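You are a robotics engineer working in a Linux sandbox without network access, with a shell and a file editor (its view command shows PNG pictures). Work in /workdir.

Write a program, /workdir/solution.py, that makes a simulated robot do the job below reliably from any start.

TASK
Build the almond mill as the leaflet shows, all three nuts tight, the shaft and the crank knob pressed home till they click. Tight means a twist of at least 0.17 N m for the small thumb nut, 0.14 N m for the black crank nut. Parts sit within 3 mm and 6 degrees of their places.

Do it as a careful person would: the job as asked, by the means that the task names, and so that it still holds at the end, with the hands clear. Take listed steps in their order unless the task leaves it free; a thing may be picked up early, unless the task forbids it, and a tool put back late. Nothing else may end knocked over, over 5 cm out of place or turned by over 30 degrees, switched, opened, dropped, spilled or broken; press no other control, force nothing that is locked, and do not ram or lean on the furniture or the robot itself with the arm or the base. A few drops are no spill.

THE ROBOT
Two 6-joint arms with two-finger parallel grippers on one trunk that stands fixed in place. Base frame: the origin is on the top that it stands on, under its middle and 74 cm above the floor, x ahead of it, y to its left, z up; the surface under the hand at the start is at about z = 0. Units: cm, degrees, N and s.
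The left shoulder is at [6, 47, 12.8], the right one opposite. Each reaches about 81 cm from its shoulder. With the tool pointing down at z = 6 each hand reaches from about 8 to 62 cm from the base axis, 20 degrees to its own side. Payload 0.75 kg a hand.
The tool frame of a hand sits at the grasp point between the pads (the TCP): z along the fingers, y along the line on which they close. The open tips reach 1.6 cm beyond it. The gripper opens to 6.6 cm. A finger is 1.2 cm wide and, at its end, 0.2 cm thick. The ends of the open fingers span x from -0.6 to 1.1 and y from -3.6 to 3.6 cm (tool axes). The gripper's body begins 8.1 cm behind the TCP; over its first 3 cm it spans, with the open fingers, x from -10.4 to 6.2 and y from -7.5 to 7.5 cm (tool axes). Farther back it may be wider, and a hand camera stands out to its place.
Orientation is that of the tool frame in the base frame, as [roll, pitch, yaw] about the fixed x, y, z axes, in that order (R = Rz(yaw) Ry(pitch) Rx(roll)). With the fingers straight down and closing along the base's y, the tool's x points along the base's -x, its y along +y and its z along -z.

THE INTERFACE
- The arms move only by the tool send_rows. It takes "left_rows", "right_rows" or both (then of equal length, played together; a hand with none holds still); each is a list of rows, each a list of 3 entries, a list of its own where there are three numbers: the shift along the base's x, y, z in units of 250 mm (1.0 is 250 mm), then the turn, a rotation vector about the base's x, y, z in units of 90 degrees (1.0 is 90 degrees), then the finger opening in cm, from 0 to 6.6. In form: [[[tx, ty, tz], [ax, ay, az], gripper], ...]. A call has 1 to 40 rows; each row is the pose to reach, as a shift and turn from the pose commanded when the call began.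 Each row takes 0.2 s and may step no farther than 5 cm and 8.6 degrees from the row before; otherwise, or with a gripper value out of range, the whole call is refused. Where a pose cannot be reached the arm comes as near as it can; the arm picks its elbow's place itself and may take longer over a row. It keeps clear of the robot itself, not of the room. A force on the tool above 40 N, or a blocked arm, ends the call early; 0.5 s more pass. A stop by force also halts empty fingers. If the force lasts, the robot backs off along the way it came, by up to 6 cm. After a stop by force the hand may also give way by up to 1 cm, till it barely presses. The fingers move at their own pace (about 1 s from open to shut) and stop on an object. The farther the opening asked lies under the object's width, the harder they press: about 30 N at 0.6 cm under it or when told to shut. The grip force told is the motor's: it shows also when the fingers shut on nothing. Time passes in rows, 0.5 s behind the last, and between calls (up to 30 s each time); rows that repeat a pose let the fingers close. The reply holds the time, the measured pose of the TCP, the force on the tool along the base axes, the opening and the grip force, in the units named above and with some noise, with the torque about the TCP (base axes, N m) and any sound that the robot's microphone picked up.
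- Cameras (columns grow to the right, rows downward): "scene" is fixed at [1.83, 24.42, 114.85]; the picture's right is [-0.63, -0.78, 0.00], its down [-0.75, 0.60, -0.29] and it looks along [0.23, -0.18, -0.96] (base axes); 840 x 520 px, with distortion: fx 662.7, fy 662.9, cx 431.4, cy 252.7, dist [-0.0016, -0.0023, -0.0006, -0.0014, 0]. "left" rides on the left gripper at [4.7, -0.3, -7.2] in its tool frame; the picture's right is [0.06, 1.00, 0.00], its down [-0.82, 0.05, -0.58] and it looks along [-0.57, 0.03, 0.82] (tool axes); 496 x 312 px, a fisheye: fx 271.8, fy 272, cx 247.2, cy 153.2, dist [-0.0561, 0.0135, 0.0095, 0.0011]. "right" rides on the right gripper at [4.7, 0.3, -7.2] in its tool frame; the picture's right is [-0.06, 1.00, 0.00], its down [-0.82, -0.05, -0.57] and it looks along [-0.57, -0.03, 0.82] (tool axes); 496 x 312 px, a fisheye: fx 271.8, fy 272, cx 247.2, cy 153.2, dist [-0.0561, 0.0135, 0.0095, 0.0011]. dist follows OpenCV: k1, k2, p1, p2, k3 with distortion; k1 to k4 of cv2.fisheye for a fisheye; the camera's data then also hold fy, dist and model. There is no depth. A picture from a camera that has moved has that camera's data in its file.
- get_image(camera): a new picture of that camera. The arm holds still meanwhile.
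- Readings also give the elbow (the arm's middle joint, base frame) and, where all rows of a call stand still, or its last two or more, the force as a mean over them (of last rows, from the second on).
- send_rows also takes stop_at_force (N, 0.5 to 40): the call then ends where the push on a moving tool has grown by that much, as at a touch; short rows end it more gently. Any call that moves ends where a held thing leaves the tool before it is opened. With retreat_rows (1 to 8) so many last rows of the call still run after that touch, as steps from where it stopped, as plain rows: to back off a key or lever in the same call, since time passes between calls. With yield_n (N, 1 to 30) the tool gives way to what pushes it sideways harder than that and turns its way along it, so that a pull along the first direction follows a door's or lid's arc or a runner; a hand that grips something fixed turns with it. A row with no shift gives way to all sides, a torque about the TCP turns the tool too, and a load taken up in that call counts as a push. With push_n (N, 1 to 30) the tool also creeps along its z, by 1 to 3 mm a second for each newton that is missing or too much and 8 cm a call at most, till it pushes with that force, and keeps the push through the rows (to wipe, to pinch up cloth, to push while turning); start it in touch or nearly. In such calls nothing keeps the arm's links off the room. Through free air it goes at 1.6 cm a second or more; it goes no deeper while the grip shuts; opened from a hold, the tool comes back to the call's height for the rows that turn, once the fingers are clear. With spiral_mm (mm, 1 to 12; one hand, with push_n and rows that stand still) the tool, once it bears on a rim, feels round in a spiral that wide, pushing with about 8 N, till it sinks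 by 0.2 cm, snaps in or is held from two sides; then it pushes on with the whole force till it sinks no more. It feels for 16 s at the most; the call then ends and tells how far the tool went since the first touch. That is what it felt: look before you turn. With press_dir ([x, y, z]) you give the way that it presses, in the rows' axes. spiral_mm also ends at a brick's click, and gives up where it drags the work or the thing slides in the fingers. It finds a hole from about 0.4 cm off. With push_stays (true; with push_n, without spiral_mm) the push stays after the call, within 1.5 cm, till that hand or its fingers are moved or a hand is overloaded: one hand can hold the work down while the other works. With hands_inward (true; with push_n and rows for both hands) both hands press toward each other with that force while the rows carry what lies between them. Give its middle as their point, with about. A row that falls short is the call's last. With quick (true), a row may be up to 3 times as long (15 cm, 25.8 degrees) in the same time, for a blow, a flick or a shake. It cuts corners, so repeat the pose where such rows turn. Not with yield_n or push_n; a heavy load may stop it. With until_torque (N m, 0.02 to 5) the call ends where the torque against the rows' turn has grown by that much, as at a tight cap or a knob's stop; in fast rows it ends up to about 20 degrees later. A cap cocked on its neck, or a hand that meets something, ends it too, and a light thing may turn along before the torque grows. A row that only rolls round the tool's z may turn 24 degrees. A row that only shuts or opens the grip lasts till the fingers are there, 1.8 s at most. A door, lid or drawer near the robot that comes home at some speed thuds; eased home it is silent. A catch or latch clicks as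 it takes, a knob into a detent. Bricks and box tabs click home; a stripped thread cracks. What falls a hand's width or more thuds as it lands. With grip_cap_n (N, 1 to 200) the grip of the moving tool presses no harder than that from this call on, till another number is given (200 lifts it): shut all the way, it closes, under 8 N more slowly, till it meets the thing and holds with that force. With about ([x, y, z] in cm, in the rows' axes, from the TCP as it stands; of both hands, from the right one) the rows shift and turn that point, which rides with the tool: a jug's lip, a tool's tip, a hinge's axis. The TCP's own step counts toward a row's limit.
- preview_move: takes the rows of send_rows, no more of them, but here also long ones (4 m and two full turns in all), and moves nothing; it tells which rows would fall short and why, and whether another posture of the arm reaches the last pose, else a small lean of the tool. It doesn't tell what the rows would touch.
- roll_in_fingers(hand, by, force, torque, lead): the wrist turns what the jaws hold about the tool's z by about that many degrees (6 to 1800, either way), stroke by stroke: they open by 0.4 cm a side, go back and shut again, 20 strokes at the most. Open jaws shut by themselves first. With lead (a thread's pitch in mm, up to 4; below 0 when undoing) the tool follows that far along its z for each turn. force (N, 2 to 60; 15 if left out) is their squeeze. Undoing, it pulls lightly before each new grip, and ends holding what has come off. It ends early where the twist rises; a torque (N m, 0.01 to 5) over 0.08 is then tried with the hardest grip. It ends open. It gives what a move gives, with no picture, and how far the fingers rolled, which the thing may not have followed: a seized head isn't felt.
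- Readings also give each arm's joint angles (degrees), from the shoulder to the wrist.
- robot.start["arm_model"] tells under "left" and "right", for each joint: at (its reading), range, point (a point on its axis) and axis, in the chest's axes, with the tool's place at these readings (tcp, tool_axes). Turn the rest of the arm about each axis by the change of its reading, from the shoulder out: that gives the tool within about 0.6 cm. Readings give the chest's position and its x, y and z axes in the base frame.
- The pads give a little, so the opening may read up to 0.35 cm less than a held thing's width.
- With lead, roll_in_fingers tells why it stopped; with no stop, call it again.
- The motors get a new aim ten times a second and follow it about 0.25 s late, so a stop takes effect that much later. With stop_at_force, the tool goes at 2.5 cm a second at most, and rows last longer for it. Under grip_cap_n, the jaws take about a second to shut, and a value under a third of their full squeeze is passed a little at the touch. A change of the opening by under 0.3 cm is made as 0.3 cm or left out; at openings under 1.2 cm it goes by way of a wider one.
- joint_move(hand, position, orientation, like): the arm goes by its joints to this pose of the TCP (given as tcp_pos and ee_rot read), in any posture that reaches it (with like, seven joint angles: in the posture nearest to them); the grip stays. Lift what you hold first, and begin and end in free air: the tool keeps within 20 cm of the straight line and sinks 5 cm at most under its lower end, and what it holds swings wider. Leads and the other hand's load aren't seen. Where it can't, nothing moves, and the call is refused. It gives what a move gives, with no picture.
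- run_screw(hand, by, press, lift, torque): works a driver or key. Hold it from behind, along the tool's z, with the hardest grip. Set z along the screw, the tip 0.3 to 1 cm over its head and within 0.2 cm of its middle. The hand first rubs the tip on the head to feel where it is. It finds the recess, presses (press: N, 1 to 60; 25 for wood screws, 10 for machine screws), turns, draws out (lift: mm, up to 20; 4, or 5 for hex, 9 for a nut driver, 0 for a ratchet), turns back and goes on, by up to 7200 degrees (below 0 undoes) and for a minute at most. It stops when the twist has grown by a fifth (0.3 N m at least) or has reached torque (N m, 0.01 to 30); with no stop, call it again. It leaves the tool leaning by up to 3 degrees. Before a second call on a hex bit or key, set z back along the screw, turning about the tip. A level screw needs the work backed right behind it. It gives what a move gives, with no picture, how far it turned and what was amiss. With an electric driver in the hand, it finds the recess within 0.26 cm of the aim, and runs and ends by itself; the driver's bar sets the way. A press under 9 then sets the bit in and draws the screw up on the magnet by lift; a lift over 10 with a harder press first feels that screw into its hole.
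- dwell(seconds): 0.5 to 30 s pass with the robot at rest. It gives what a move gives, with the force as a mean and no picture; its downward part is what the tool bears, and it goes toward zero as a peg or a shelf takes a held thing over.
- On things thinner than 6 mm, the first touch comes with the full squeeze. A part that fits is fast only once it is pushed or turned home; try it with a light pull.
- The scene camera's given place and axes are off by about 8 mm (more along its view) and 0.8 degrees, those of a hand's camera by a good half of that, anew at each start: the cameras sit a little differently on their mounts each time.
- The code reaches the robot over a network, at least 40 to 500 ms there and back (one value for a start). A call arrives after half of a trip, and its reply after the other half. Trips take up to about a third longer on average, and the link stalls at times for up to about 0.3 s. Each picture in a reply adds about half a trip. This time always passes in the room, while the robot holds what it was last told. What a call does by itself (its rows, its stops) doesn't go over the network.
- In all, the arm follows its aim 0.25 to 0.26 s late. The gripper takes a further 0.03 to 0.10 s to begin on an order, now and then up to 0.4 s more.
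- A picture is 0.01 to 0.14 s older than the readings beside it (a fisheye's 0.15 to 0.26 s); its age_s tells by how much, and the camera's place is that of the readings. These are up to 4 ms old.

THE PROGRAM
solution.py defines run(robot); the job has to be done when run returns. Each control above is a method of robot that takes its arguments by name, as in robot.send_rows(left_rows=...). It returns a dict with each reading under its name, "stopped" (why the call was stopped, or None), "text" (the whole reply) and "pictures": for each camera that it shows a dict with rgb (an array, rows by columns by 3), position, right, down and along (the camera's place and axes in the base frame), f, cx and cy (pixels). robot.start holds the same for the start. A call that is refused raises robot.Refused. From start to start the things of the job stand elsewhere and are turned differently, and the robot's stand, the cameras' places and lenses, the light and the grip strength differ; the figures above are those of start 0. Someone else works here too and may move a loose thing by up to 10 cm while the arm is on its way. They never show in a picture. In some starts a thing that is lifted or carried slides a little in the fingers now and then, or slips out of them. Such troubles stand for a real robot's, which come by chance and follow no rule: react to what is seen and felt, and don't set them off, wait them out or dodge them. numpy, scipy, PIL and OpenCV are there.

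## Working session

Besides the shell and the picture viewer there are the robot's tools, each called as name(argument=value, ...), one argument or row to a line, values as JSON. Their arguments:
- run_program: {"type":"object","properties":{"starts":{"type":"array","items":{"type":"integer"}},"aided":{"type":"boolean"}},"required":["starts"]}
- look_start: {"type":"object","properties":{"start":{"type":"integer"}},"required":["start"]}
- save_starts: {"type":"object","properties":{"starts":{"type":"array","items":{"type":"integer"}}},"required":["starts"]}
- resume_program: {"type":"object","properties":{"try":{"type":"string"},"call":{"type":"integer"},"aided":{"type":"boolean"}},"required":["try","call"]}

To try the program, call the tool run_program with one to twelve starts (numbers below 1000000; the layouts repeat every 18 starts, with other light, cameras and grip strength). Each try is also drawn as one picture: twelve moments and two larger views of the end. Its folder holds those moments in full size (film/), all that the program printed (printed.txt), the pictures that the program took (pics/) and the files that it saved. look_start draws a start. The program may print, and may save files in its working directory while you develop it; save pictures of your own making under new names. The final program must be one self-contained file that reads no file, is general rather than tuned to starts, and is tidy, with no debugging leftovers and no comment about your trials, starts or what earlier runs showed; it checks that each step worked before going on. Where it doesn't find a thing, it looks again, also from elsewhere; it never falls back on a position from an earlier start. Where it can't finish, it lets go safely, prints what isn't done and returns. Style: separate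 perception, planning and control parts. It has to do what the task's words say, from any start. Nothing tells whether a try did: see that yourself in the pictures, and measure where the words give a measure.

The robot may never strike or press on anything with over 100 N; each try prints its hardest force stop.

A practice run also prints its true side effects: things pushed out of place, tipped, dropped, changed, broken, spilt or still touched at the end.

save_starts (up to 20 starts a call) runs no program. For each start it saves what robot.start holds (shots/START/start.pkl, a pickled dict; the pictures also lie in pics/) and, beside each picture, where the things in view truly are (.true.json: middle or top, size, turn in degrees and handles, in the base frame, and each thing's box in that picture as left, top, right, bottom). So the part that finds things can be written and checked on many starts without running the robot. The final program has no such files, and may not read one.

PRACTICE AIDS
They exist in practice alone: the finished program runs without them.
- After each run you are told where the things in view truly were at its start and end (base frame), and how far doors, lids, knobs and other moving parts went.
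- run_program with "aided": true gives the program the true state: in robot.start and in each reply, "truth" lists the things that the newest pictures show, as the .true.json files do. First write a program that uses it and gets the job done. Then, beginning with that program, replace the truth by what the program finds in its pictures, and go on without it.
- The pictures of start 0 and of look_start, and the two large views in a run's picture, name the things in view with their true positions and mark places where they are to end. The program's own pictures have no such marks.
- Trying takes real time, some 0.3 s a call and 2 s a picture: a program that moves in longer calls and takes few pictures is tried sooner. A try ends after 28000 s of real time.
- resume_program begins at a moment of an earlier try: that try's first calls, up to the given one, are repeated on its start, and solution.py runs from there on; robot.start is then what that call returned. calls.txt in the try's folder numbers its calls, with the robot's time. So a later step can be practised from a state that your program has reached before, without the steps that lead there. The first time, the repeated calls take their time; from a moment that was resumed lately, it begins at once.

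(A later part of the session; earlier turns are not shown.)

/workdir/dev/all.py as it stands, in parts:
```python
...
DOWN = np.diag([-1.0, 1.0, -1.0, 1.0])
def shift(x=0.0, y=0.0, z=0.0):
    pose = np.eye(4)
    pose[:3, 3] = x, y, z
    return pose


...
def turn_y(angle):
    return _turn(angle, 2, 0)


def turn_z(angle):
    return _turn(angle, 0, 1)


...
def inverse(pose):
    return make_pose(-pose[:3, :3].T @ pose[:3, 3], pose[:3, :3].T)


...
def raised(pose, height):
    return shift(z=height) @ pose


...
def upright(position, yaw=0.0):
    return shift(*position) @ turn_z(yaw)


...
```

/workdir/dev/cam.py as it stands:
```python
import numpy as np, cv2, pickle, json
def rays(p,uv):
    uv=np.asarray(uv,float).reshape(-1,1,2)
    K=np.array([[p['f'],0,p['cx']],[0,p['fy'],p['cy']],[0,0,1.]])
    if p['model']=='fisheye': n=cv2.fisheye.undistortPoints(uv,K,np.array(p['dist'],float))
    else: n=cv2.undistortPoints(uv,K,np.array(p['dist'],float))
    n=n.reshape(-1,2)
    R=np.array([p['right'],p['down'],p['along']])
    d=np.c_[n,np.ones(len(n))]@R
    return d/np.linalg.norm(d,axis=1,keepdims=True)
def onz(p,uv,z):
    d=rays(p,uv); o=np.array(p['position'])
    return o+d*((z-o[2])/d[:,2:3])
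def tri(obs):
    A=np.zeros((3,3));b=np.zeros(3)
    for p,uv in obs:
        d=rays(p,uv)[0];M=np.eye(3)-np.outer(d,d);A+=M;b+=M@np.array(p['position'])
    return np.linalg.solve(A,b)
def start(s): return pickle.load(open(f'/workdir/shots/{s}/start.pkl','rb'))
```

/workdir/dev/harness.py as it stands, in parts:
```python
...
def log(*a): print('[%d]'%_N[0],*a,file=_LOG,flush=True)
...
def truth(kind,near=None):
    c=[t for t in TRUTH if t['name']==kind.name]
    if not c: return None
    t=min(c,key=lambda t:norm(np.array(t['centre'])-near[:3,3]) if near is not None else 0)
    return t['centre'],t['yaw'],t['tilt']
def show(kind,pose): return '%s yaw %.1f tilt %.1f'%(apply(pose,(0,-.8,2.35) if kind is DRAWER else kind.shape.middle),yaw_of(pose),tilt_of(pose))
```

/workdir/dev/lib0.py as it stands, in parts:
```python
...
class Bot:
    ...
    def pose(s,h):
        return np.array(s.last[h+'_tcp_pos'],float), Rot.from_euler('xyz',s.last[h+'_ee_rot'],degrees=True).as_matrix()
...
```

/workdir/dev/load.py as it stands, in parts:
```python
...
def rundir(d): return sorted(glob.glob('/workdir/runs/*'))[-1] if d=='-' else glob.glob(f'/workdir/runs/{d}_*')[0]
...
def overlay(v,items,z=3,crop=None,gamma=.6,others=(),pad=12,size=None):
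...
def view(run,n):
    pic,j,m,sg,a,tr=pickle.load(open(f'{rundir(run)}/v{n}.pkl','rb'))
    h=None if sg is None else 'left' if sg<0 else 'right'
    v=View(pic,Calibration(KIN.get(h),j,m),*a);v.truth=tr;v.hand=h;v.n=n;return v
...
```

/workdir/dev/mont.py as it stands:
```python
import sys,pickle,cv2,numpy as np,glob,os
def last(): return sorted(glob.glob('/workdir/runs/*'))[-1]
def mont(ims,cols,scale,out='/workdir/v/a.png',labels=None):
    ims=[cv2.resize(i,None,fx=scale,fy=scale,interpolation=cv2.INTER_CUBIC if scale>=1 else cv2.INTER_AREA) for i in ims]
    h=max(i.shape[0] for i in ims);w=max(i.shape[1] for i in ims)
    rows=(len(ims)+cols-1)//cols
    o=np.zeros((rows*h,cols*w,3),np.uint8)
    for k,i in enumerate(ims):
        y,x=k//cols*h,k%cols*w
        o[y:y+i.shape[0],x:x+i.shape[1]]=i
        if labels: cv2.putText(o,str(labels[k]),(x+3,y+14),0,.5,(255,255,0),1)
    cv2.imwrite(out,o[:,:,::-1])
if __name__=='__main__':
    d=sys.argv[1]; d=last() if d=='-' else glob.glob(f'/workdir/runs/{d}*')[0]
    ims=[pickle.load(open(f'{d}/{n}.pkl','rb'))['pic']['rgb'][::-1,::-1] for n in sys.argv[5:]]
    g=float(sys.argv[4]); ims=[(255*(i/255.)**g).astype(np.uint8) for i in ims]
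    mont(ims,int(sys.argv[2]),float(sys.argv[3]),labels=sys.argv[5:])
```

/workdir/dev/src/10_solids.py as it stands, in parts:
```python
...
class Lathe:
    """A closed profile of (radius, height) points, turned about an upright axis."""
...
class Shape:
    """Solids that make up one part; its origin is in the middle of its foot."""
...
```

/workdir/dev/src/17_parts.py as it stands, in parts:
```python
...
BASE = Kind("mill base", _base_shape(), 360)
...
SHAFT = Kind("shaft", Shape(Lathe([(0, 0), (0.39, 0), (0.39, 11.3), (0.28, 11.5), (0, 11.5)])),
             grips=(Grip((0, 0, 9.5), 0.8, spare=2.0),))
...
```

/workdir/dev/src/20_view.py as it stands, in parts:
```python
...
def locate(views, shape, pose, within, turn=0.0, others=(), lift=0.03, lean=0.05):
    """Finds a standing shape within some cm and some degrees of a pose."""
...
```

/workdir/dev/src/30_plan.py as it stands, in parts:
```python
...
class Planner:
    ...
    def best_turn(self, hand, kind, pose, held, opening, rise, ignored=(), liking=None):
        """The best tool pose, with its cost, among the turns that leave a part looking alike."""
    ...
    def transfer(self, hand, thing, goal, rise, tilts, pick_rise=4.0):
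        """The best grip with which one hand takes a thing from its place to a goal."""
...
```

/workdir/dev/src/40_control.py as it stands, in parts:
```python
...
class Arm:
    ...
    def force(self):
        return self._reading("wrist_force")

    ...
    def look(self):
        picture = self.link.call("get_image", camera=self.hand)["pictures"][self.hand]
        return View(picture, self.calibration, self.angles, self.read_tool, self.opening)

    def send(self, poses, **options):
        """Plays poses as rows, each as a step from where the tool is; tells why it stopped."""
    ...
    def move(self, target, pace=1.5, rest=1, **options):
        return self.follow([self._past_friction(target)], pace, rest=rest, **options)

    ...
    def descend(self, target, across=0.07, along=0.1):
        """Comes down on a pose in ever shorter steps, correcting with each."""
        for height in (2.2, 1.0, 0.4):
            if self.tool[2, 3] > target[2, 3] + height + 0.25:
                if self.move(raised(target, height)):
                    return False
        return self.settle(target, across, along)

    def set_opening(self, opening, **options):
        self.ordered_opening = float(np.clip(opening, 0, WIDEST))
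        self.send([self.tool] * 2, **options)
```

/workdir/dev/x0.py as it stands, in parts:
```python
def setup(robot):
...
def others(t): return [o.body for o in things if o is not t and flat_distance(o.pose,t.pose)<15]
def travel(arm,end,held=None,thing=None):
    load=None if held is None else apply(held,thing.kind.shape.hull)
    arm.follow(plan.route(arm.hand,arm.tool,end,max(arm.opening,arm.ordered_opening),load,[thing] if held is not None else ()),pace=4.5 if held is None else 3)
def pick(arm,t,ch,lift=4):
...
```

```bash
cd /workdir/dev; cat mk.sh harness.py x0.py x1.py load.py
```

```text
#!/bin/bash
cd /workdir/dev; cat src/*.py "$@" > ../solution.py; python3 -m py_compile ../solution.py; rm -rf ../__pycache__; date

# ---- development harness ----
import pickle as _pk, time as _time, os as _os
np.set_printoptions(precision=2,suppress=True,linewidth=170)
_LOG=open('log.txt','w'); _N=[0]; TRUTH=[]
def log(*a): print('[%d]'%_N[0],*a,file=_LOG,flush=True)
_call=Link.call
def _c(self,control,**k):
    r=_call(self,control,**k); _N[0]+=1
    if r.get('truth'): TRUTH[:]=r['truth']
    if control!='get_image':
        h=k.get('hand') or ('left' if 'left_rows' in k else 'right')
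        extra=[l for l in r['text'].split('\n') if not l.startswith(('left_','right_','chest','time_s','left joints','right joints'))]
        log('   .',control[:4],h[0],len(k.get(h+'_rows',())),{a:b for a,b in k.items() if 'rows' not in a and a!='hand'} or '','t',r['time_s'],r[h+'_tcp_pos'],'F',r[h+'_wrist_force'],'Tz',r[h+'_ft_torque'][2],'w',r[h+'_gripper_width'],r[h+'_grip_force'],*extra)
    return r
Link.call=_c
_vi=View.__init__
def _v(self,picture,calibration,*a):
    _vi(self,picture,calibration,*a); self.n=_N[0]
    _pk.dump((picture,calibration.joints,calibration.mount,calibration.kinematics and calibration.kinematics.sign,a,list(TRUTH)),open('v%d.pkl'%_N[0],'wb'))
View.__init__=_v
def truth(kind,near=None):
    c=[t for t in TRUTH if t['name']==kind.name]
    if not c: return None
    t=min(c,key=lambda t:norm(np.array(t['centre'])-near[:3,3]) if near is not None else 0)
    return t['centre'],t['yaw'],t['tilt']
def show(kind,pose): return '%s yaw %.1f tilt %.1f'%(apply(pose,(0,-.8,2.35) if kind is DRAWER else kind.shape.middle),yaw_of(pose),tilt_of(pose))
def setup(robot):
    global link,arms,things,plan,T
    link=Link(robot);arms={h:Arm(link,h) for h in HANDS}
    for h,(j,m) in _pk.load(open('/workdir/dev/cal0.pkl','rb')).items(): arms[h].calibration.joints=j;arms[h].calibration.mount=m
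    T=dict(base=(BASE,35.1,9.8,0,-81),drawer=(DRAWER,14.6,10.35,0,-176),deck=(DECK,44.5,48.55,0,-111.3),nut=(THUMB_NUT,22.7,31.75,0,0),nut2=(THUMB_NUT,12.6,36.4,0,0),bnut=(CRANK_NUT,33.35,24.1,0,0),bush=(BUSH,49.26,7.4,0,0),knob=(KNOB,31.2,39.44,0,0),
      cone=(CONE,43,-15.2,0,0),ring=(RING,15.9,-8.8,0,0),spacer=(SPACER,18.7,-27.5,0,0),worm=(WORM,24.9,-25.8,0,0),peg=(PEG,29.2,-10.5,0,0),hopper=(HOPPER,53.96,-20.16,0,0),bridge=(BRIDGE,39.65,-25.6,0,146),crank=(CRANK,17.2,-1.4,0,178.9),
      p0=(PANEL,40.55,26.6,.4,-90),p1=(PANEL,44.55,26.6,.4,-90),p2=(PANEL,48.55,26.6,.4,-90),rack=(RACK,44.55,26.6,0,-90),holder=(HOLDER,47.6,-3.35,0,0),shaft=(SHAFT,47.6,-3.35,.4,0))
    T={k:Thing(v[0],upright(v[1:4],v[4])) for k,v in T.items()};things=list(T.values())
    plan=Planner({h:a.kinematics for h,a in arms.items()},things)
def others(t): return [o.body for o in things if o is not t and flat_distance(o.pose,t.pose)<15]
def travel(arm,end,held=None,thing=None):
    load=None if held is None else apply(held,thing.kind.shape.hull)
    arm.follow(plan.route(arm.hand,arm.tool,end,max(arm.opening,arm.ordered_opening),load,[thing] if held is not None else ()),pace=4.5 if held is None else 3)
def pick(arm,t,ch,lift=4):
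    k=t.kind;rel=inverse(t.pose)@ch.tool
    arm.ordered_opening=6.6;travel(arm,plan.within_reach(arm.hand,raised(ch.tool,5)))
    arm.send([arm.tool])
    v=arm.look();f=locate([v],k.shape,t.pose,1.0,4 if k.period else 0,others(t));t.pose=f.pose
    log('seen',k.name,show(k,f.pose),'sup %.2f'%f.support,'truth',truth(k,f.pose))
    tool=t.pose@rel;arm.ordered_opening=ch.grip.opening
    if arm.opening-ch.grip.opening>2: arm.send([arm.tool])
    ok=arm.descend(tool,.1,.08);log('at grasp',ok,arm.tool[:3,3]-tool[:3,3],rotation_between(tool,arm.tool))
    arm.set_opening(0);held=inverse(arm.tool)@t.pose;log('closed',arm.opening,'nominal',ch.grip.width,arm.tool[:3,3]-tool[:3,3])
    held=shift(y=-apply(held@rel@inverse(ch.grip.tool(ch.tilt)),ch.grip.point)[1])@held
    arm.move(raised(arm.tool,lift),pace=1)
    return inhand(arm,t,held)
def inhand(arm,t,held,v=None):
    k=t.kind;v=v or arm.look();pivot=inverse(held)@shift(*PAD)
    f=refine([v],k.shape,held,(.2,.1,.1,3,4,3),pivot=pivot,reach=8,carried=True)
    d=inverse(shift(*PAD))@f.pose@inverse(held)@shift(*PAD)
    log('held',k.name,'d',d[:3,3],rotation_between(np.eye(4),d),'sup %.2f'%f.support,f.count,show(k,v.tool@f.pose),'truth',truth(k,v.tool@f.pose))
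    _pk.dump((k.name,v.tool@held,v.tool@f.pose),open('h%d.pkl'%v.n,'wb'))
    return f.pose
def run(robot):
    setup(robot)
    travel(arms['right'],shift(22,-35,25)@DOWN)
    for h,names in (('left',('nut','knob','p0','drawer','deck','crank')),('right',('ring','worm','spacer','cone','bridge','hopper','shaft'))):
        arm=arms[h]
        for n in names:
            t=T[n];ch=plan.transfer(h,t,t.pose,4,(0,15,30));log('=====',n,ch.cost,ch.tilt)
            held=pick(arm,t,ch,lift=1.0 if n=='p0' else 4)
            if n=='shaft':
                arms['left'].look();break
            arm.descend(t.pose@inverse(held),.15,.15);arm.set_opening(ch.grip.opening);arm.move(raised(arm.tool,5))
        if h=='left': travel(arm,shift(43,8,13)@turn_z(-65)@turn_y(-40)@DOWN)
import os
os.environ.setdefault('OMP_NUM_THREADS','1')
import glob,pickle,sys,time,json
exec(compile(''.join(open(f).read() for f in sorted(glob.glob('/workdir/dev/src/*.py'))),'/workdir/dev/all.py','exec'))
open('/workdir/dev/all.py','w').write(''.join(open(f).read() for f in sorted(glob.glob('/workdir/dev/src/*.py'))))
from mont import mont
np.set_printoptions(precision=2,suppress=True,linewidth=170)
ST=pickle.load(open('/workdir/shots/0/start.pkl','rb'))
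KIN={h:Kinematics(ST['arm_model'][h],np.array([0,0,12.8])) for h in HANDS}
def rundir(d): return sorted(glob.glob('/workdir/runs/*'))[-1] if d=='-' else glob.glob(f'/workdir/runs/{d}_*')[0]
def oldview(run,name,cal=None):
    d=pickle.load(open(f'{rundir(run)}/{name}.pkl','rb'));h=d['cam']
    if h=='scene': return View(d['pic'],Calibration())
    q=KIN[h].angles(d[h+'_joint angles'])
    v=View(d['pic'],cal[h] if cal else Calibration(KIN[h]),q,make_pose(d[h+'_tcp_pos'],KIN[h].forward(q)[:3,:3]),d[h+'_gripper_width']);v.hand=h;v.name=name
    return v
def overlay(v,items,z=3,crop=None,gamma=.6,others=(),pad=12,size=None):
    im=(255*(v.rgb/255.)**gamma).astype(np.uint8);P=[]
    for sh,T in items: P.append(outline(v,sh,T,[o for o in list(items)+list(others) if o[1] is not T],spacing=3).pixels)
    x0=y0=0
    if crop is not None:
        a=v.project(apply(items[crop][1],items[crop][0].hull));c=(a.min(0)+a.max(0))/2;r=min((a.max(0)-a.min(0)).max()/2+pad,156)
        x0,y0=np.clip(c-r,0,v.size-2*r).astype(int);im=im[y0:y0+int(2*r),x0:x0+int(2*r)]
        if size: z=size/im.shape[0]
    im=cv2.resize(im,None,fx=z,fy=z,interpolation=cv2.INTER_CUBIC)
    for p,col in zip(P,itertools.cycle([(255,0,0),(0,255,255),(255,0,255),(0,0,255)])):
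        for u in p: cv2.circle(im,tuple(np.rint(((u-(x0,y0)+.5)*z-.5)*8).astype(int).tolist()),5,col,-1,cv2.LINE_AA,3)
    return im[::-1,::-1] if v.fisheye else im
def view(run,n):
    pic,j,m,sg,a,tr=pickle.load(open(f'{rundir(run)}/v{n}.pkl','rb'))
    h=None if sg is None else 'left' if sg<0 else 'right'
    v=View(pic,Calibration(KIN.get(h),j,m),*a);v.truth=tr;v.hand=h;v.n=n;return v
def views(run): return [view(run,n) for n in sorted(int(os.path.basename(f)[1:-4]) for f in glob.glob(rundir(run)+'/v*.pkl'))]
```

```bash
cd /workdir; ls runs/007_start0 | head -80; head -c 6000 runs/007_start0/log.txt; cat dev/mont.py; cat dev/cal0.py dev/sfm1.py; ls start0/pics
```

```text
calls.txt
film
film.png
h100.pkl
h117.pkl
h12.pkl
h134.pkl
h151.pkl
h168.pkl
h186.pkl
h206.pkl
h227.pkl
h29.pkl
h50.pkl
h65.pkl
h83.pkl
log.txt
pics
printed.txt
solution.py
v100.pkl
v110.pkl
v117.pkl
v12.pkl
v126.pkl
v134.pkl
v143.pkl
v151.pkl
v160.pkl
v168.pkl
v178.pkl
v186.pkl
v195.pkl
v206.pkl
v21.pkl
v215.pkl
v227.pkl
v228.pkl
v29.pkl
v4.pkl
v42.pkl
v50.pkl
v57.pkl
v65.pkl
v74.pkl
v83.pkl
v92.pkl
[1]    . send r 8  t 2.3 [22.02, -35.18, 25.47] F [3.3, 4.3, 3.4] Tz -0.09 w 6.59 0.0
[1] ===== nut 0.012730196531379866 0
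[2]    . send l 10  t 5.1 [22.83, 31.43, 7.49] F [4.2, -5.0, -0.1] Tz 0.05 w 6.59 0.1
[3]    . send l 1  t 6.0 [22.83, 31.43, 7.45] F [4.8, -3.9, 0.9] Tz 0.01 w 6.59 0.0
[4] seen small thumb nut [22.67 31.8   0.74] yaw 0.0 tilt 0.0 sup 0.67 truth ([22.8, 31.7, 0.8], -32.0, 0)
[5]    . send l 1  t 7.8 [22.82, 31.45, 7.45] F [3.6, -3.6, -1.3] Tz 0.08 w 4.1 0.0
[6]    . send l 7  t 9.9 [23.0, 31.51, 4.18] F [0.8, -0.9, 3.8] Tz 0.04 w 4.1 0.1
[7]    . send l 2  t 11.1 [22.98, 31.54, 3.01] F [1.6, -0.4, 2.8] Tz 0.05 w 4.1 0.0
[8]    . send l 2  t 12.2 [23.02, 31.49, 2.45] F [-0.3, -1.3, 3.3] Tz 0.03 w 4.1 0.0
[9]    . send l 2  t 13.3 [23.01, 31.53, 2.04] F [0.1, -1.4, 3.6] Tz -0.01 w 4.1 0.0
[9] at grasp True [ 0.   -0.    0.01] [-0.05 -0.    0.01]
[10]    . send l 2  t 14.9 [22.99, 31.55, 2.01] F [-0.2, -1.2, 5.4] Tz -0.1 w 2.34 29.8
[10] closed 2.34 nominal 2.5 [-0.02  0.02 -0.02]
[11]    . send l 9  t 17.4 [22.94, 31.7, 5.96] F [0.1, -1.0, -5.9] Tz 0.02 w 2.34 29.9
[12] held small thumb nut d [-0.15  0.06  0.2 ] [-0.73 -1.8  -0.04] sup 0.79 90 [22.73 31.86  4.5 ] yaw 0.1 tilt 1.8 truth ([22.7, 31.9, 4.7], -31.0, 0)
[13]    . send l 3  t 19.1 [22.87, 31.59, 4.46] F [-0.5, -1.6, 2.6] Tz 0.05 w 2.34 29.9
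[14]    . send l 2  t 20.2 [22.92, 31.6, 3.21] F [-0.3, -1.4, 3.3] Tz 0.08 w 2.34 30.1
[15]    . send l 2  t 21.4 [22.95, 31.59, 2.64] F [0.9, -1.1, 2.6] Tz -0.08 w 2.34 30.1
[16]    . send l 2  t 22.5 [22.89, 31.65, 2.15] F [1.7, 0.4, 3.1] Tz -0.01 w 2.34 29.5
[17]    . send l 2  t 23.8 [22.87, 31.66, 2.12] F [1.0, -2.0, 2.8] Tz 0.01 w 4.14 0.0
[18]    . send l 8  t 26.2 [22.86, 31.72, 7.13] F [0.0, 0.3, -4.4] Tz -0.02 w 4.14 0.1
[18] ===== knob 0.008503566546357201 0
[19]    . send l 7  t 28.6 [31.59, 39.0, 8.61] F [-6.0, 1.6, -1.0] Tz -0.01 w 6.59 0.1
[20]    . send l 1  t 29.5 [31.64, 39.0, 8.61] F [-6.2, 1.5, -0.9] Tz -0.04 w 6.59 0.0
[21] seen crank knob [31.24 39.46  1.82] yaw 0.0 tilt 0.0 sup 0.78 truth None
[22]    . send l 1  t 31.1 [31.67, 39.0, 8.61] F [-4.5, 0.8, -1.8] Tz -0.03 w 4.4 0.0
[23]    . send l 7  t 33.2 [31.74, 39.39, 5.82] F [0.9, -2.1, 3.4] Tz 0.07 w 4.4 0.0
[24]    . send l 2  t 34.3 [31.71, 39.37, 4.39] F [1.4, -0.4, 2.3] Tz -0.06 w 4.4 0.2
[25]    . send l 2  t 35.5 [31.7, 39.45, 3.92] F [1.4, 0.7, 3.5] Tz 0.03 w 4.4 0.2
[26]    . send l 2  t 36.6 [31.59, 39.41, 3.39] F [0.1, 1.0, 3.1] Tz 0.0 w 4.4 0.1
[26] at grasp True [-0.08  0.05 -0.05] [ 0.08  0.14 -0.05]
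[27]    . send l 2  t 38.1 [31.6, 39.37, 3.34] F [0.1, -0.7, 6.9] Tz 0.05 w 2.64 29.9
[27] closed 2.64 nominal 2.8 [-0.07  0.01 -0.1 ]
[28]    . send l 9  t 40.8 [31.47, 39.38, 7.39] F [0.6, 0.8, -4.9] Tz -0.02 w 2.64 29.6
[29] held crank knob d [ 0.02  0.04 -0.19] [-0.45 -0.53 -0.05] sup 0.81 175 [31.06 39.48  6.07] yaw -0.5 tilt 0.5 truth None
[30]    . send l 3  t 42.5 [31.78, 39.31, 5.43] F [0.5, -0.8, 3.9] Tz -0.09 w 2.64 29.9
[31]    . send l 2  t 43.6 [31.57, 39.35, 4.19] F [2.1, -1.0, 2.5] Tz -0.01 w 2.64 29.9
[32]    . send l 2  t 44.8 [31.61, 39.37, 3.42] F [-0.6, -1.3, 3.2] Tz 0.01 w 2.64 30.2
[33]    . send l 2  t 45.9 [31.61, 39.37, 3.32] F [-0.5, 0.4, 10.0] Tz -0.11 w 2.64 29.8
[34]    . send l 2  t 47.0 [31.61, 39.36, 3.31] F [-5.3, 3.7, 14.4] Tz -0.02 w 2.64 30.3
[35]    . send l 2  t 48.1 [31.62, 39.36, 3.3] F [-6.0, 3.3, 20.5] Tz 0.0 w 2.64 29.7
[36]    . send l 2  t 49.3 [31.64, 39.35, 3.3] F [-7.3, 3.6, 23.7] Tz -0.01 w 2.64 30.6
[37]    . send l 2  t 50.4 [31.73, 39.32, 3.1] F [-5.4, 2.6, 23.3] Tz -0.01 w 2.64 29.5
[38]    . send l 2  t 52.6 [31.81, 39.32, 3.12] F [3.1, -0.8, -0.1] Tz -0.03 w 4.45 0.1
[39]    . send l 8  t 54.9 [31.53, 39.27, 7.49] F [0.1, -0.1, -4.8] Tz 0.09 w 4.45 0.1
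[39] ===== p0 0.29530318552775237 0
[40]    . send l 13  t 58.3 [40.98, 26.68, 10.17] F [-7.4, 3.8, -0.2] Tz 0.09 w 6.59 0.1
[41]    . send l 1  t 59.2 [41.0, 26.67, 10.18] F [-5.3, 4.3, -1.0] Tz 0.02 w 6.59 0.0
[42] seen side panel [40.51 26.62  2.91] yaw -90.0 tilt 0.0 sup 0.89 truth ([40.6, 26.5, 2.9], -90.0, 0)
[43]    . send l 1  t 61.2 [41.0, 26.59, 10.16] F [-4.4, 2.8, -0.2] Tz 0.08 w 2.11 0.0
[44]    . send l 7  t 63.3 [40.67, 26.03, 7.46] F [1.3, 0.3, 3.3] Tz -0.03 w 2.11 0.1
[45]    . send l 2  t 64.4 [40.57, 26.08, 5.98] F [0.3, -0.6, 3.5] Tz -0.05 w 2.11 0.1
[46]    . send l 2  t 65.6 [40.6, 26.08, 5.44] F [1.1, -1.0, 1.8] Tz -0.05 w 2.11 0.0
[47]    . send l 2  t 66.7 [40.62, 26.2, 5.03] F [1.4, -1.8, 3.4] Tz 0.02 w 2.11 0.1
[47] at grasp True [ 0.02  0.04 -0.  ] [0.07 0.03 0.01]
[48]    . send l 2  t 68.2 [40.62, 26.23, 5.01] F [-0.4, -1.8, 4.4] Tz -0.05 w 0.69 30.4
[48] closed 0.69 nominal 0.8 [ 0.02  0.07 -0.02]
[49]    . send l 4  t 69.8 [40.58, 26.43, 5.63] F [1.3, -0.9, -6.6] Tz -0.02 w 0.69 30.2
[50] held side panel d [ 0.13 -0.   -0.04] [ 0.02 -1.29  1.08] sup 0.89 209 [40.47 26.94  3.57] yaw -90.9 tilt 0.9 truth ([40.6, 26.7, 3.5], -91.0, 0)
[51]    . send l 2  t 71.3 [40.56, 26.15, 5.61] F [-5.3, 4.5, 0.9] Tz -0.03 w 0.69 29.2
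[52]    . send l 2  t 72.4 [40.7, 26.0, 5.1] F [1.5, 0.5, 2.7] Tz -0.06 w 0.69 30.4
[53]    . send l 2  t 73.7 [40.68, 26.04, 4.94] F [-0.3, 3.0, 2.1] Tz -0.12 w 2.1 0.0
[54]    . send l 9  t 76.3 [40.64, 25.93, 9.79] F [0.3, 0.0, -3.5] Tz 0.02 w 2.1 0.0
[54] ===== drawer 0.0168549087477338 0
[55]    . send l 13  t 79.7 [11.38, 9.86, 9.86] F [1.4, -0.7, 3.0] Tz -0.05 w 6.54 0.1
[56]    . send l 1  t 80.7 [11.38, 9.86, 9.84] F [1.1, -0.4, 3.0] Tz -0.08 w 6.54 0.0
[57] seen meal drawer [14.58 11.11  2.37] yaw -176.0 tilt 0.0 sup 0.92 truth ([14.6, 11.1, 2.4], -176.0, 0)
[58]    . send l 1  t 82.7 [11.32, 10.06, 9.54] F [0.8, -0.2, 0.3] Tz -0.05 w 1.62 0.1
[59]    . send l 7  t 84.8 [10.77, 10.04, 5.96] F [-1.5, -1.2, 3.4] Tz 0.04 w 1.62 0.1
[60]    . send l 3  t 86.2 [10.71, 10.17, 4.48] F [-0.8, -0.6, 3.7] Tz 0.03 w 1.62 0.0
[61]    . send l 2  t 87.3 [10.72, 10.21, 3.84] F [-0.6, -1.5, 3.1] Tz 0.04 w 1.62 0.0
[62]    . send l 2  t 88.4 [1import sys,pickle,cv2,numpy as np,glob,os
def last(): return sorted(glob.glob('/workdir/runs/*'))[-1]
def mont(ims,cols,scale,out='/workdir/v/a.png',labels=None):
    ims=[cv2.resize(i,None,fx=scale,fy=scale,interpolation=cv2.INTER_CUBIC if scale>=1 else cv2.INTER_AREA) for i in ims]
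    h=max(i.shape[0] for i in ims);w=max(i.shape[1] for i in ims)
    rows=(len(ims)+cols-1)//cols
    o=np.zeros((rows*h,cols*w,3),np.uint8)
    for k,i in enumerate(ims):
        y,x=k//cols*h,k%cols*w
        o[y:y+i.shape[0],x:x+i.shape[1]]=i
        if labels: cv2.putText(o,str(labels[k]),(x+3,y+14),0,.5,(255,255,0),1)
    cv2.imwrite(out,o[:,:,::-1])
if __name__=='__main__':
    d=sys.argv[1]; d=last() if d=='-' else glob.glob(f'/workdir/runs/{d}*')[0]
    ims=[pickle.load(open(f'{d}/{n}.pkl','rb'))['pic']['rgb'][::-1,::-1] for n in sys.argv[5:]]
    g=float(sys.argv[4]); ims=[(255*(i/255.)**g).astype(np.uint8) for i in ims]
    mont(ims,int(sys.argv[2]),float(sys.argv[3]),labels=sys.argv[5:])
from load import *
T=pickle.load(open('tracks005.pkl','rb'))
K=sorted({k for t in T for k,_ in t});V=[oldview('005',k) for k in K]
ci=np.array([K.index(k) for t in T for k,_ in t]);pi=np.array([i for i,t in enumerate(T) for _ in t]);L=V[0].local_rays([u for t in T for _,u in t])
w=np.ones(len(ci))
def res(x):
    cal={h:Calibration(KIN[h],x[i*12:i*12+6],x[i*12+6:i*12+12]) for i,h in enumerate(HANDS)}
    for v in V: v.calibrate(cal[v.hand])
    P=np.array([v.pose for v in V])[ci];d=np.einsum('nij,nj->ni',P[:,:3,:3],L);o=P[:,:3,3]
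    M=(np.eye(3)-d[:,:,None]*d[:,None])*(w**2)[:,None,None];A=np.zeros((len(T),3,3));b=np.zeros((len(T),3))
    np.add.at(A,pi,M);np.add.at(b,pi,np.einsum('nij,nj->ni',M,o));X=np.linalg.solve(A+1e-12*np.eye(3),b[...,None])[...,0]
    return (unit(X[pi]-o)-d)*272,X,cal
x=np.zeros(24)
for sc in (20,10,5,3,2,1,1,.7,.7,.7,.7):
    r=res(x)[0];w=1/np.sqrt(1+(r**2).sum(1)/sc**2);r=res(x)[0]
    J=np.array([((res(x+e*1e-3)[0]-r)*w[:,None]).ravel()/1e-3 for e in np.eye(24)]).T
    ok=abs(J).max(1)<100
    x-=np.linalg.solve(J[ok].T@J[ok]+np.eye(24),J[ok].T@(r*w[:,None]).ravel()[ok]+x)
r,X,cal=res(x);print(np.median(norm(r)));print(x.reshape(4,6))
pickle.dump({h:(c.joints,c.mount) for h,c in cal.items()},open('cal0.pkl','wb'))
import sys,glob,pickle,numpy as np,cv2,os
from cam import *
d=glob.glob('/workdir/runs/'+sys.argv[1]+'*')[0]
V={os.path.basename(f)[:-4]:pickle.load(open(f,'rb')) for f in sorted(glob.glob(d+'/[lr]_*.pkl'))}
V={k:v for k,v in V.items() if 'grip' not in k}
mask={}
for h in 'lr':
    m=np.percentile([v['pic']['rgb'].mean(2) for k,v in V.items() if k[0]==h],85,axis=0)
    mask[h]=cv2.erode((m>95).astype(np.uint8),np.ones((11,11)))
sift=cv2.SIFT_create(contrastThreshold=0.015,enable_precise_upscale=True)
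F={}
for k,v in V.items():
    g=cv2.cvtColor(v['pic']['rgb'],cv2.COLOR_RGB2GRAY)
    kp,de=sift.detectAndCompute(g,mask[k[0]])
    s=[i for i,x in enumerate(kp) if x.size<9]
    if len(s)<15: continue
    de=de[s];de=np.sqrt(de/de.sum(1,keepdims=True))
    uv=np.array([kp[i].pt for i in s]);F[k]=(uv,de,rays(v['pic'],uv))
K=list(F);M={}
for i,a in enumerate(K):
    for b in K[:i]:
        S=F[a][1]@F[b][1].T;D=np.sqrt(np.maximum(2-2*S,0))
        j=D.argmin(1);p=np.partition(D,1,axis=1)
        ok=(p[:,0]<.78*p[:,1])&(D.argmin(0)[j]==np.arange(len(j)))
        ia=np.where(ok)[0];ib=j[ok]
        if len(ia)<14: continue
        def nrm(k,idx):
            P=V[k]['pic'];r=F[k][2][idx]@np.array([P['right'],P['down'],P['along']]).T;return r[:,:2]/r[:,2:]
        E,inl=cv2.findEssentialMat(nrm(a,ia),nrm(b,ib),np.eye(3),cv2.RANSAC,.999,1/272)
        inl=inl.ravel()>0
        if inl.sum()>=14 and inl.mean()>.5: M[a,b]=(ia[inl],ib[inl])
par={}
def find(x):
    while par.setdefault(x,x)!=x: par[x]=par[par[x]];x=par[x]
    return x
for (a,b),(ia,ib) in M.items():
    for i,j in zip(ia,ib): par[find((a,i))]=find((b,j))
import collections
T=collections.defaultdict(list)
for x in list(par): T[find(x)].append(x)
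T=[[(k,F[k][0][i]) for k,i in t] for t in T.values() if len(t)>=3 and len(set(k for k,_ in t))==len(t)]
c=collections.Counter(k for t in T for k,_ in t)
print(len(M),len(T),sum(map(len,T)),len(c),sum(v>25 for v in c.values()))
pickle.dump(T,open(f'tracks{sys.argv[1]}.pkl','wb'))
000_left.json
000_left.png
000_right.json
000_right.png
000_scene.json
000_scene.png
```

View /workdir/start0/pics/000_scene.png

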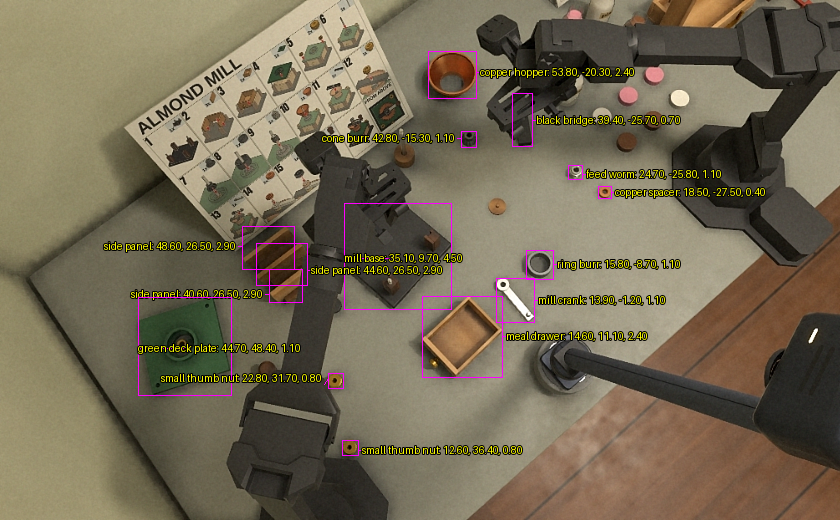

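```bash
cd /workdir/dev; cat > t.py <<'E'
from load import *
v=view('007',228);n,p,f=pickle.load(open(rundir('007')+'/h227.pkl','rb'))
a=overlay(v,[(SHAFT.shape,p)],crop=0,size=800,pad=25)
b=overlay(v,[(Shape(Lathe([(0,0),(.01,0),(.01,11.5),(0,11.5)])),p)],crop=0,size=800,pad=25)
mont([a,b],2,1)
E
python3 t.py; tail -30 ../runs/007_start0/log.txt | cut -c1-200
```

```text
[203]    . send r 2  t 296.9 [55.32, -24.74, 5.69] F [-13.1, -6.0, -1.4] Tz 0.04 w 1.95 0.0
[203] at grasp True [ 0.02 -0.04  0.07] [-0.03 -0.25  0.01]
[204]    . send r 2  t 298.5 [55.31, -24.61, 5.75] F [-7.9, -4.2, -0.2] Tz 0.07 w 0.29 30.3
[204] closed 0.29 nominal 0.37 [0.01 0.09 0.13]
[205]    . send r 9  t 301.0 [55.33, -24.64, 8.93] F [-0.9, -1.0, -6.4] Tz 0.0 w 0.18 30.2
[206] held copper hopper d [-0.14 -0.06  0.01] [ 1.13 -1.12  2.5 ] sup 0.81 469 [ 54.35 -20.12   5.57] yaw -2.5 tilt 1.4 truth ([54.2, -20.3, 5.4], 93.0, 2)
[207]    . send r 2  t 302.5 [55.33, -24.74, 8.12] F [16.3, 7.1, -0.6] Tz -0.05 w 0.18 30.6
[208]    . send r 3  t 303.9 [55.07, -24.69, 7.08] F [4.3, 1.8, 1.5] Tz -0.08 w 0.18 29.9
[209]    . send r 2  t 305.0 [55.08, -24.71, 6.27] F [-14.5, -5.8, -1.8] Tz -0.1 w 0.18 30.0
[210]    . send r 2  t 306.2 [55.2, -24.64, 5.86] F [-12.0, -5.9, -0.8] Tz 0.0 w 0.18 29.6
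[211]    . send r 2  t 308.4 [55.25, -24.61, 5.84] F [0.4, 0.2, -0.3] Tz -0.01 w 1.98 0.0
[212]    . send r 8  t 310.7 [55.32, -24.67, 10.22] F [-0.1, -1.3, -4.8] Tz 0.06 w 1.98 0.0
[212] ===== shaft 1.522299643903402 30
[213]    . send r 11  t 313.7 [47.72, -3.58, 16.49] F [8.9, 9.7, 1.6] Tz -0.06 w 6.59 0.1
[214]    . send r 1  t 314.6 [47.71, -3.58, 16.49] F [8.9, 9.7, 2.4] Tz -0.05 w 6.59 0.0
[215] seen shaft [47.73 -3.28  6.15] yaw 0.0 tilt 0.0 sup 0.38 truth None
[216]    . send r 1  t 316.4 [47.67, -3.6, 16.29] F [10.3, 10.1, 1.4] Tz -0.06 w 2.8 0.0
[217]    . send r 7  t 318.5 [47.62, -4.02, 13.62] F [2.0, 1.4, 2.7] Tz 0.04 w 2.8 0.0
[218]    . send r 3  t 319.8 [47.8, -4.07, 11.73] F [-2.5, -1.4, 1.4] Tz 0.05 w 2.8 0.1
[219]    . send r 2  t 321.0 [47.7, -3.9, 11.25] F [3.0, 1.8, 3.7] Tz 0.11 w 2.8 0.1
[220]    . send r 2  t 322.1 [47.7, -3.82, 10.78] F [0.8, 1.2, 3.3] Tz -0.04 w 2.8 0.0
[221]    . send r 2  t 323.2 [47.63, -3.87, 10.55] F [6.1, 6.9, 0.6] Tz -0.06 w 2.8 0.1
[222]    . send r 2  t 324.4 [47.62, -3.98, 10.51] F [0.3, 0.7, -2.8] Tz -0.09 w 2.8 0.0
[223]    . send r 2  t 325.5 [47.73, -4.08, 10.74] F [-7.3, -7.1, -2.7] Tz -0.09 w 2.8 0.1
[224]    . send r 2  t 326.6 [47.79, -3.99, 10.89] F [-4.9, -4.8, -1.0] Tz 0.04 w 2.8 0.1
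[224] at grasp False [ 0.07 -0.05  0.13] [ 0.05  0.24 -0.52]
[225]    . send r 2  t 328.2 [47.76, -3.88, 11.13] F [-5.8, -5.9, -0.7] Tz -0.04 w 0.69 30.1
[225] closed 0.69 nominal 0.8 [0.04 0.05 0.37]
[226]    . send r 10  t 330.9 [47.79, -3.77, 14.37] F [1.4, 0.2, -4.5] Tz 0.06 w 0.69 30.0
[227] held shaft d [ 0.09 -0.09 -0.1 ] [-0.75  1.12  0.29] sup 0.57 130 [47.62 -3.4   9.44] yaw 0.3 tilt 1.6 truth None
```

View /workdir/v/a.png

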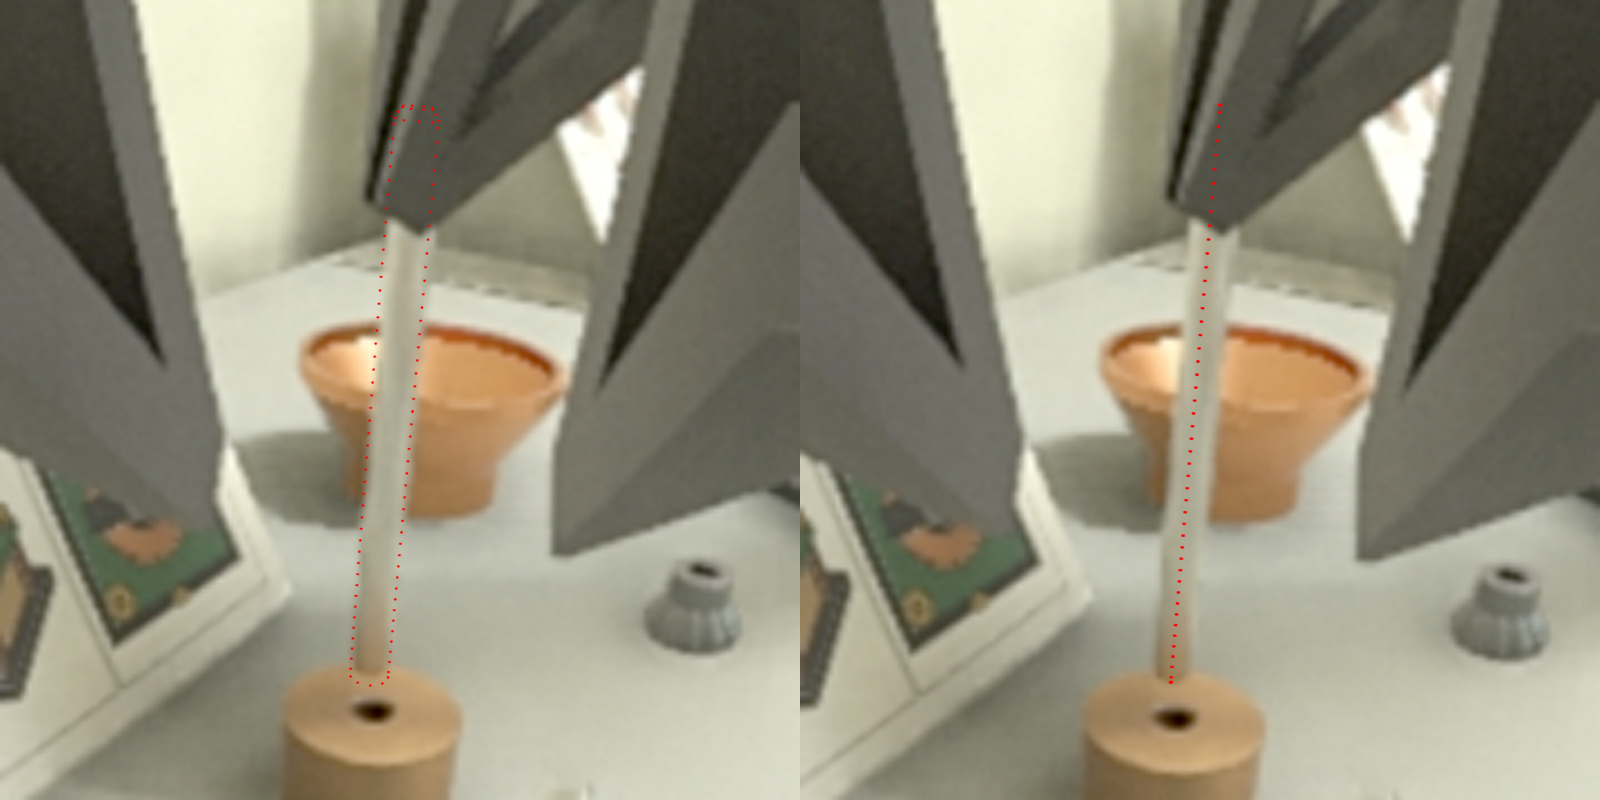

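```bash
cd /workdir/dev; cat > x2.py <<'E'
def lower(arm,t,tool,rise):
    arm.descend(raised(tool,rise+.4),.05,.15)
    v=arm.look();log('hover',t.kind.name,'believed',show(t.kind,arm.tool@t.held),'truth',truth(t.kind,arm.tool@t.held),'base',truth(BASE))
    _pk.dump((t.kind.name,v.tool@t.held,T['base'].pose),open('h%d.pkl'%v.n,'wb'))
    spir=0
    for k in range(25):
        h=arm.tool[2,3]-tool[2,3]
        nxt=h-(.35 if h>rise-.3 or h<.5 else min(1.2,h-.3))
        arm.move(raised(tool,max(nxt,-.1)),pace=.6)
        h=arm.tool[2,3]-tool[2,3];log('h %.2f'%h,'xy',(arm.tool-tool)[:2,3],'truth',truth(t.kind,arm.tool@t.held))
        if h<.0 or (h<.25 and arm.force[2]>7): return True
        if arm.force[2]>9:
            spir+=1
            if spir>2: return False
            arm.send([arm.tool]*2,push_n=5,spiral_mm=3,press_dir=[0,0,-1])
            log('after spiral h %.2f'%(arm.tool[2,3]-tool[2,3]),'xy',(arm.tool-tool)[:2,3],'truth',truth(t.kind,arm.tool@t.held),truth(BASE))
            tool=shift(*(arm.tool-tool)[:2,3])@tool
def fit_part(arm,t,goal,rise,tilts=(0,),lift=4):
    goal=T['base'].pose@goal
    ch=plan.transfer(arm.hand,t,goal,rise+1,tilts);log('=====',t.kind.name,ch.cost,ch.tilt)
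    t.held=pick(arm,t,ch,lift)
    cost,tool=plan.best_turn(arm.hand,t.kind,goal,inverse(t.held),ch.grip.width+.8,rise+1,[t])
    travel(arm,raised(tool,rise+3),t.held,t)
    ok=lower(arm,t,tool,rise);log('lowered',ok)
    t.pose=goal;t.grip=ch.grip
    return ok
def leave(arm,t):
    arm.set_opening(t.grip.width+.9);arm.move(raised(arm.tool,4));arm.set_opening(6.6);v=arm.look()
    f=locate([v],t.kind.shape,t.pose,.5,3 if t.kind.period else 0,others(t),lift=.2)
    log('left',show(t.kind,f.pose),'sup %.2f'%f.support,'goal',show(t.kind,t.pose),'truth',truth(t.kind,t.pose),truth(BASE))
def see_base(arm):
    b=T['base'];vs=[]
    for yaw in (-20,-100):
        arm.ordered_opening=6.6;travel(arm,shift(*b.pose[:2,3],15)@turn_z(yaw)@turn_y(10)@DOWN@shift(4,0,0));arm.send([arm.tool]);vs.append(arm.look())
        f=locate(vs[-1:],BASE.shape,b.pose,1,4,others(b));log('base',show(BASE,f.pose),f.support,truth(BASE))
    f=locate(vs,BASE.shape,b.pose,1,4,others(b));log('base both',show(BASE,f.pose),f.support,truth(BASE));b.pose=f.pose
E
cat > x3.py <<'E'
def run(robot):
    setup(robot);arm=arms['left']
    travel(arms['right'],shift(22,-35,25)@DOWN)
    see_base(arm)
    for n,goal,rise,lift in (('p0',upright((0,5.3,1.6),0),5,3),('p1',upright((5.3,0,1.6),90),5,3),('p2',upright((-5.3,0,1.6),90),5,3),('drawer',upright((0,-.75,1.6)),5,4),('deck',upright((0,0,6.6)),2.3,4)):
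        t=T[n]
        if not fit_part(arm,t,goal,rise,lift=lift): break
        leave(arm,t)
    _pk.dump({k:t.pose for k,t in T.items()},open('poses.pkl','wb'))
E
python3 - <<'E'
s=open('x0.py').read()
s=s.replace("    return f.pose\n","    return held\n") 
open('x0.py','w').write(s)
E
./mk.sh harness.py x0.py x2.py x3.py
```

```text
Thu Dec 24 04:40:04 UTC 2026
```

run_program(
  starts=[0],
  aided=true,
)

```text
start 0: the program ran to its end; ended at 135 s after 74 calls; force stops 0; side effects: mill panel1 is still touched; picture: runs/008_start0/film.png
truly, at the start (base frame, cm): mill base middle [35.1, 9.7, 4.5], turned -81.0 degrees; side panel middle [40.6, 26.5, 2.9], turned -90.0 degrees; side panel middle [44.6, 26.5, 2.9], turned -90.0 degrees; side panel middle [48.6, 26.5, 2.9], turned -90.0 degrees; meal drawer middle [14.6, 11.1, 2.4], turned -176.0 degrees; green deck plate middle [44.7, 48.4, 1.1], turned -112.0 degrees; cone burr middle [42.8, -15.3, 1.1], turned -162.0 degrees; ring burr middle [15.8, -8.7, 1.1], turned -176.0 degrees; feed worm middle [24.7, -25.8, 1.1], turned -54.0 degrees; copper hopper middle [53.8, -20.3, 2.4], turned 97.0 degrees; black bridge middle [39.4, -25.7, 0.7], turned 146.0 degrees; brass bush middle [49.2, 7.3, 0.8], turned 128.0 degrees; mill crank middle [13.9, -1.2, 1.1], turned 178.0 degrees; copper spacer middle [18.5, -27.5, 0.4], turned 46.0 degrees; small thumb nut middle [12.6, 36.4, 0.8], turned -168.0 degrees; small thumb nut middle [22.8, 31.7, 0.8], turned -32.0 degrees
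truly, at the end (base frame, cm): mill base middle [35.1, 9.7, 4.5], turned -81.0 degrees; side panel middle [40.4, 10.5, 4.1], turned -82.0 degrees; side panel middle [35.9, 4.4, 4.1], turned 8.0 degrees; side panel middle [48.6, 26.5, 2.9], turned -90.0 degrees; meal drawer middle [14.6, 11.1, 2.4], turned -176.0 degrees; green deck plate middle [44.7, 48.4, 1.1], turned -112.0 degrees; cone burr middle [42.8, -15.3, 1.1], turned -162.0 degrees; ring burr middle [15.8, -8.7, 1.1], turned -176.0 degrees; feed worm middle [24.7, -25.8, 1.1], turned -54.0 degrees; copper hopper middle [53.8, -20.3, 2.4], turned 97.0 degrees; black bridge middle [39.4, -25.7, 0.7], turned 146.0 degrees; brass bush middle [49.2, 7.3, 0.8], turned 128.0 degrees; mill crank middle [13.9, -1.2, 1.1], turned 178.0 degrees; copper spacer middle [18.5, -27.5, 0.4], turned 46.0 degrees; small thumb nut middle [12.6, 36.4, 0.8], turned -168.0 degrees; small thumb nut middle [22.8, 31.7, 0.8], turned -32.0 degrees
```

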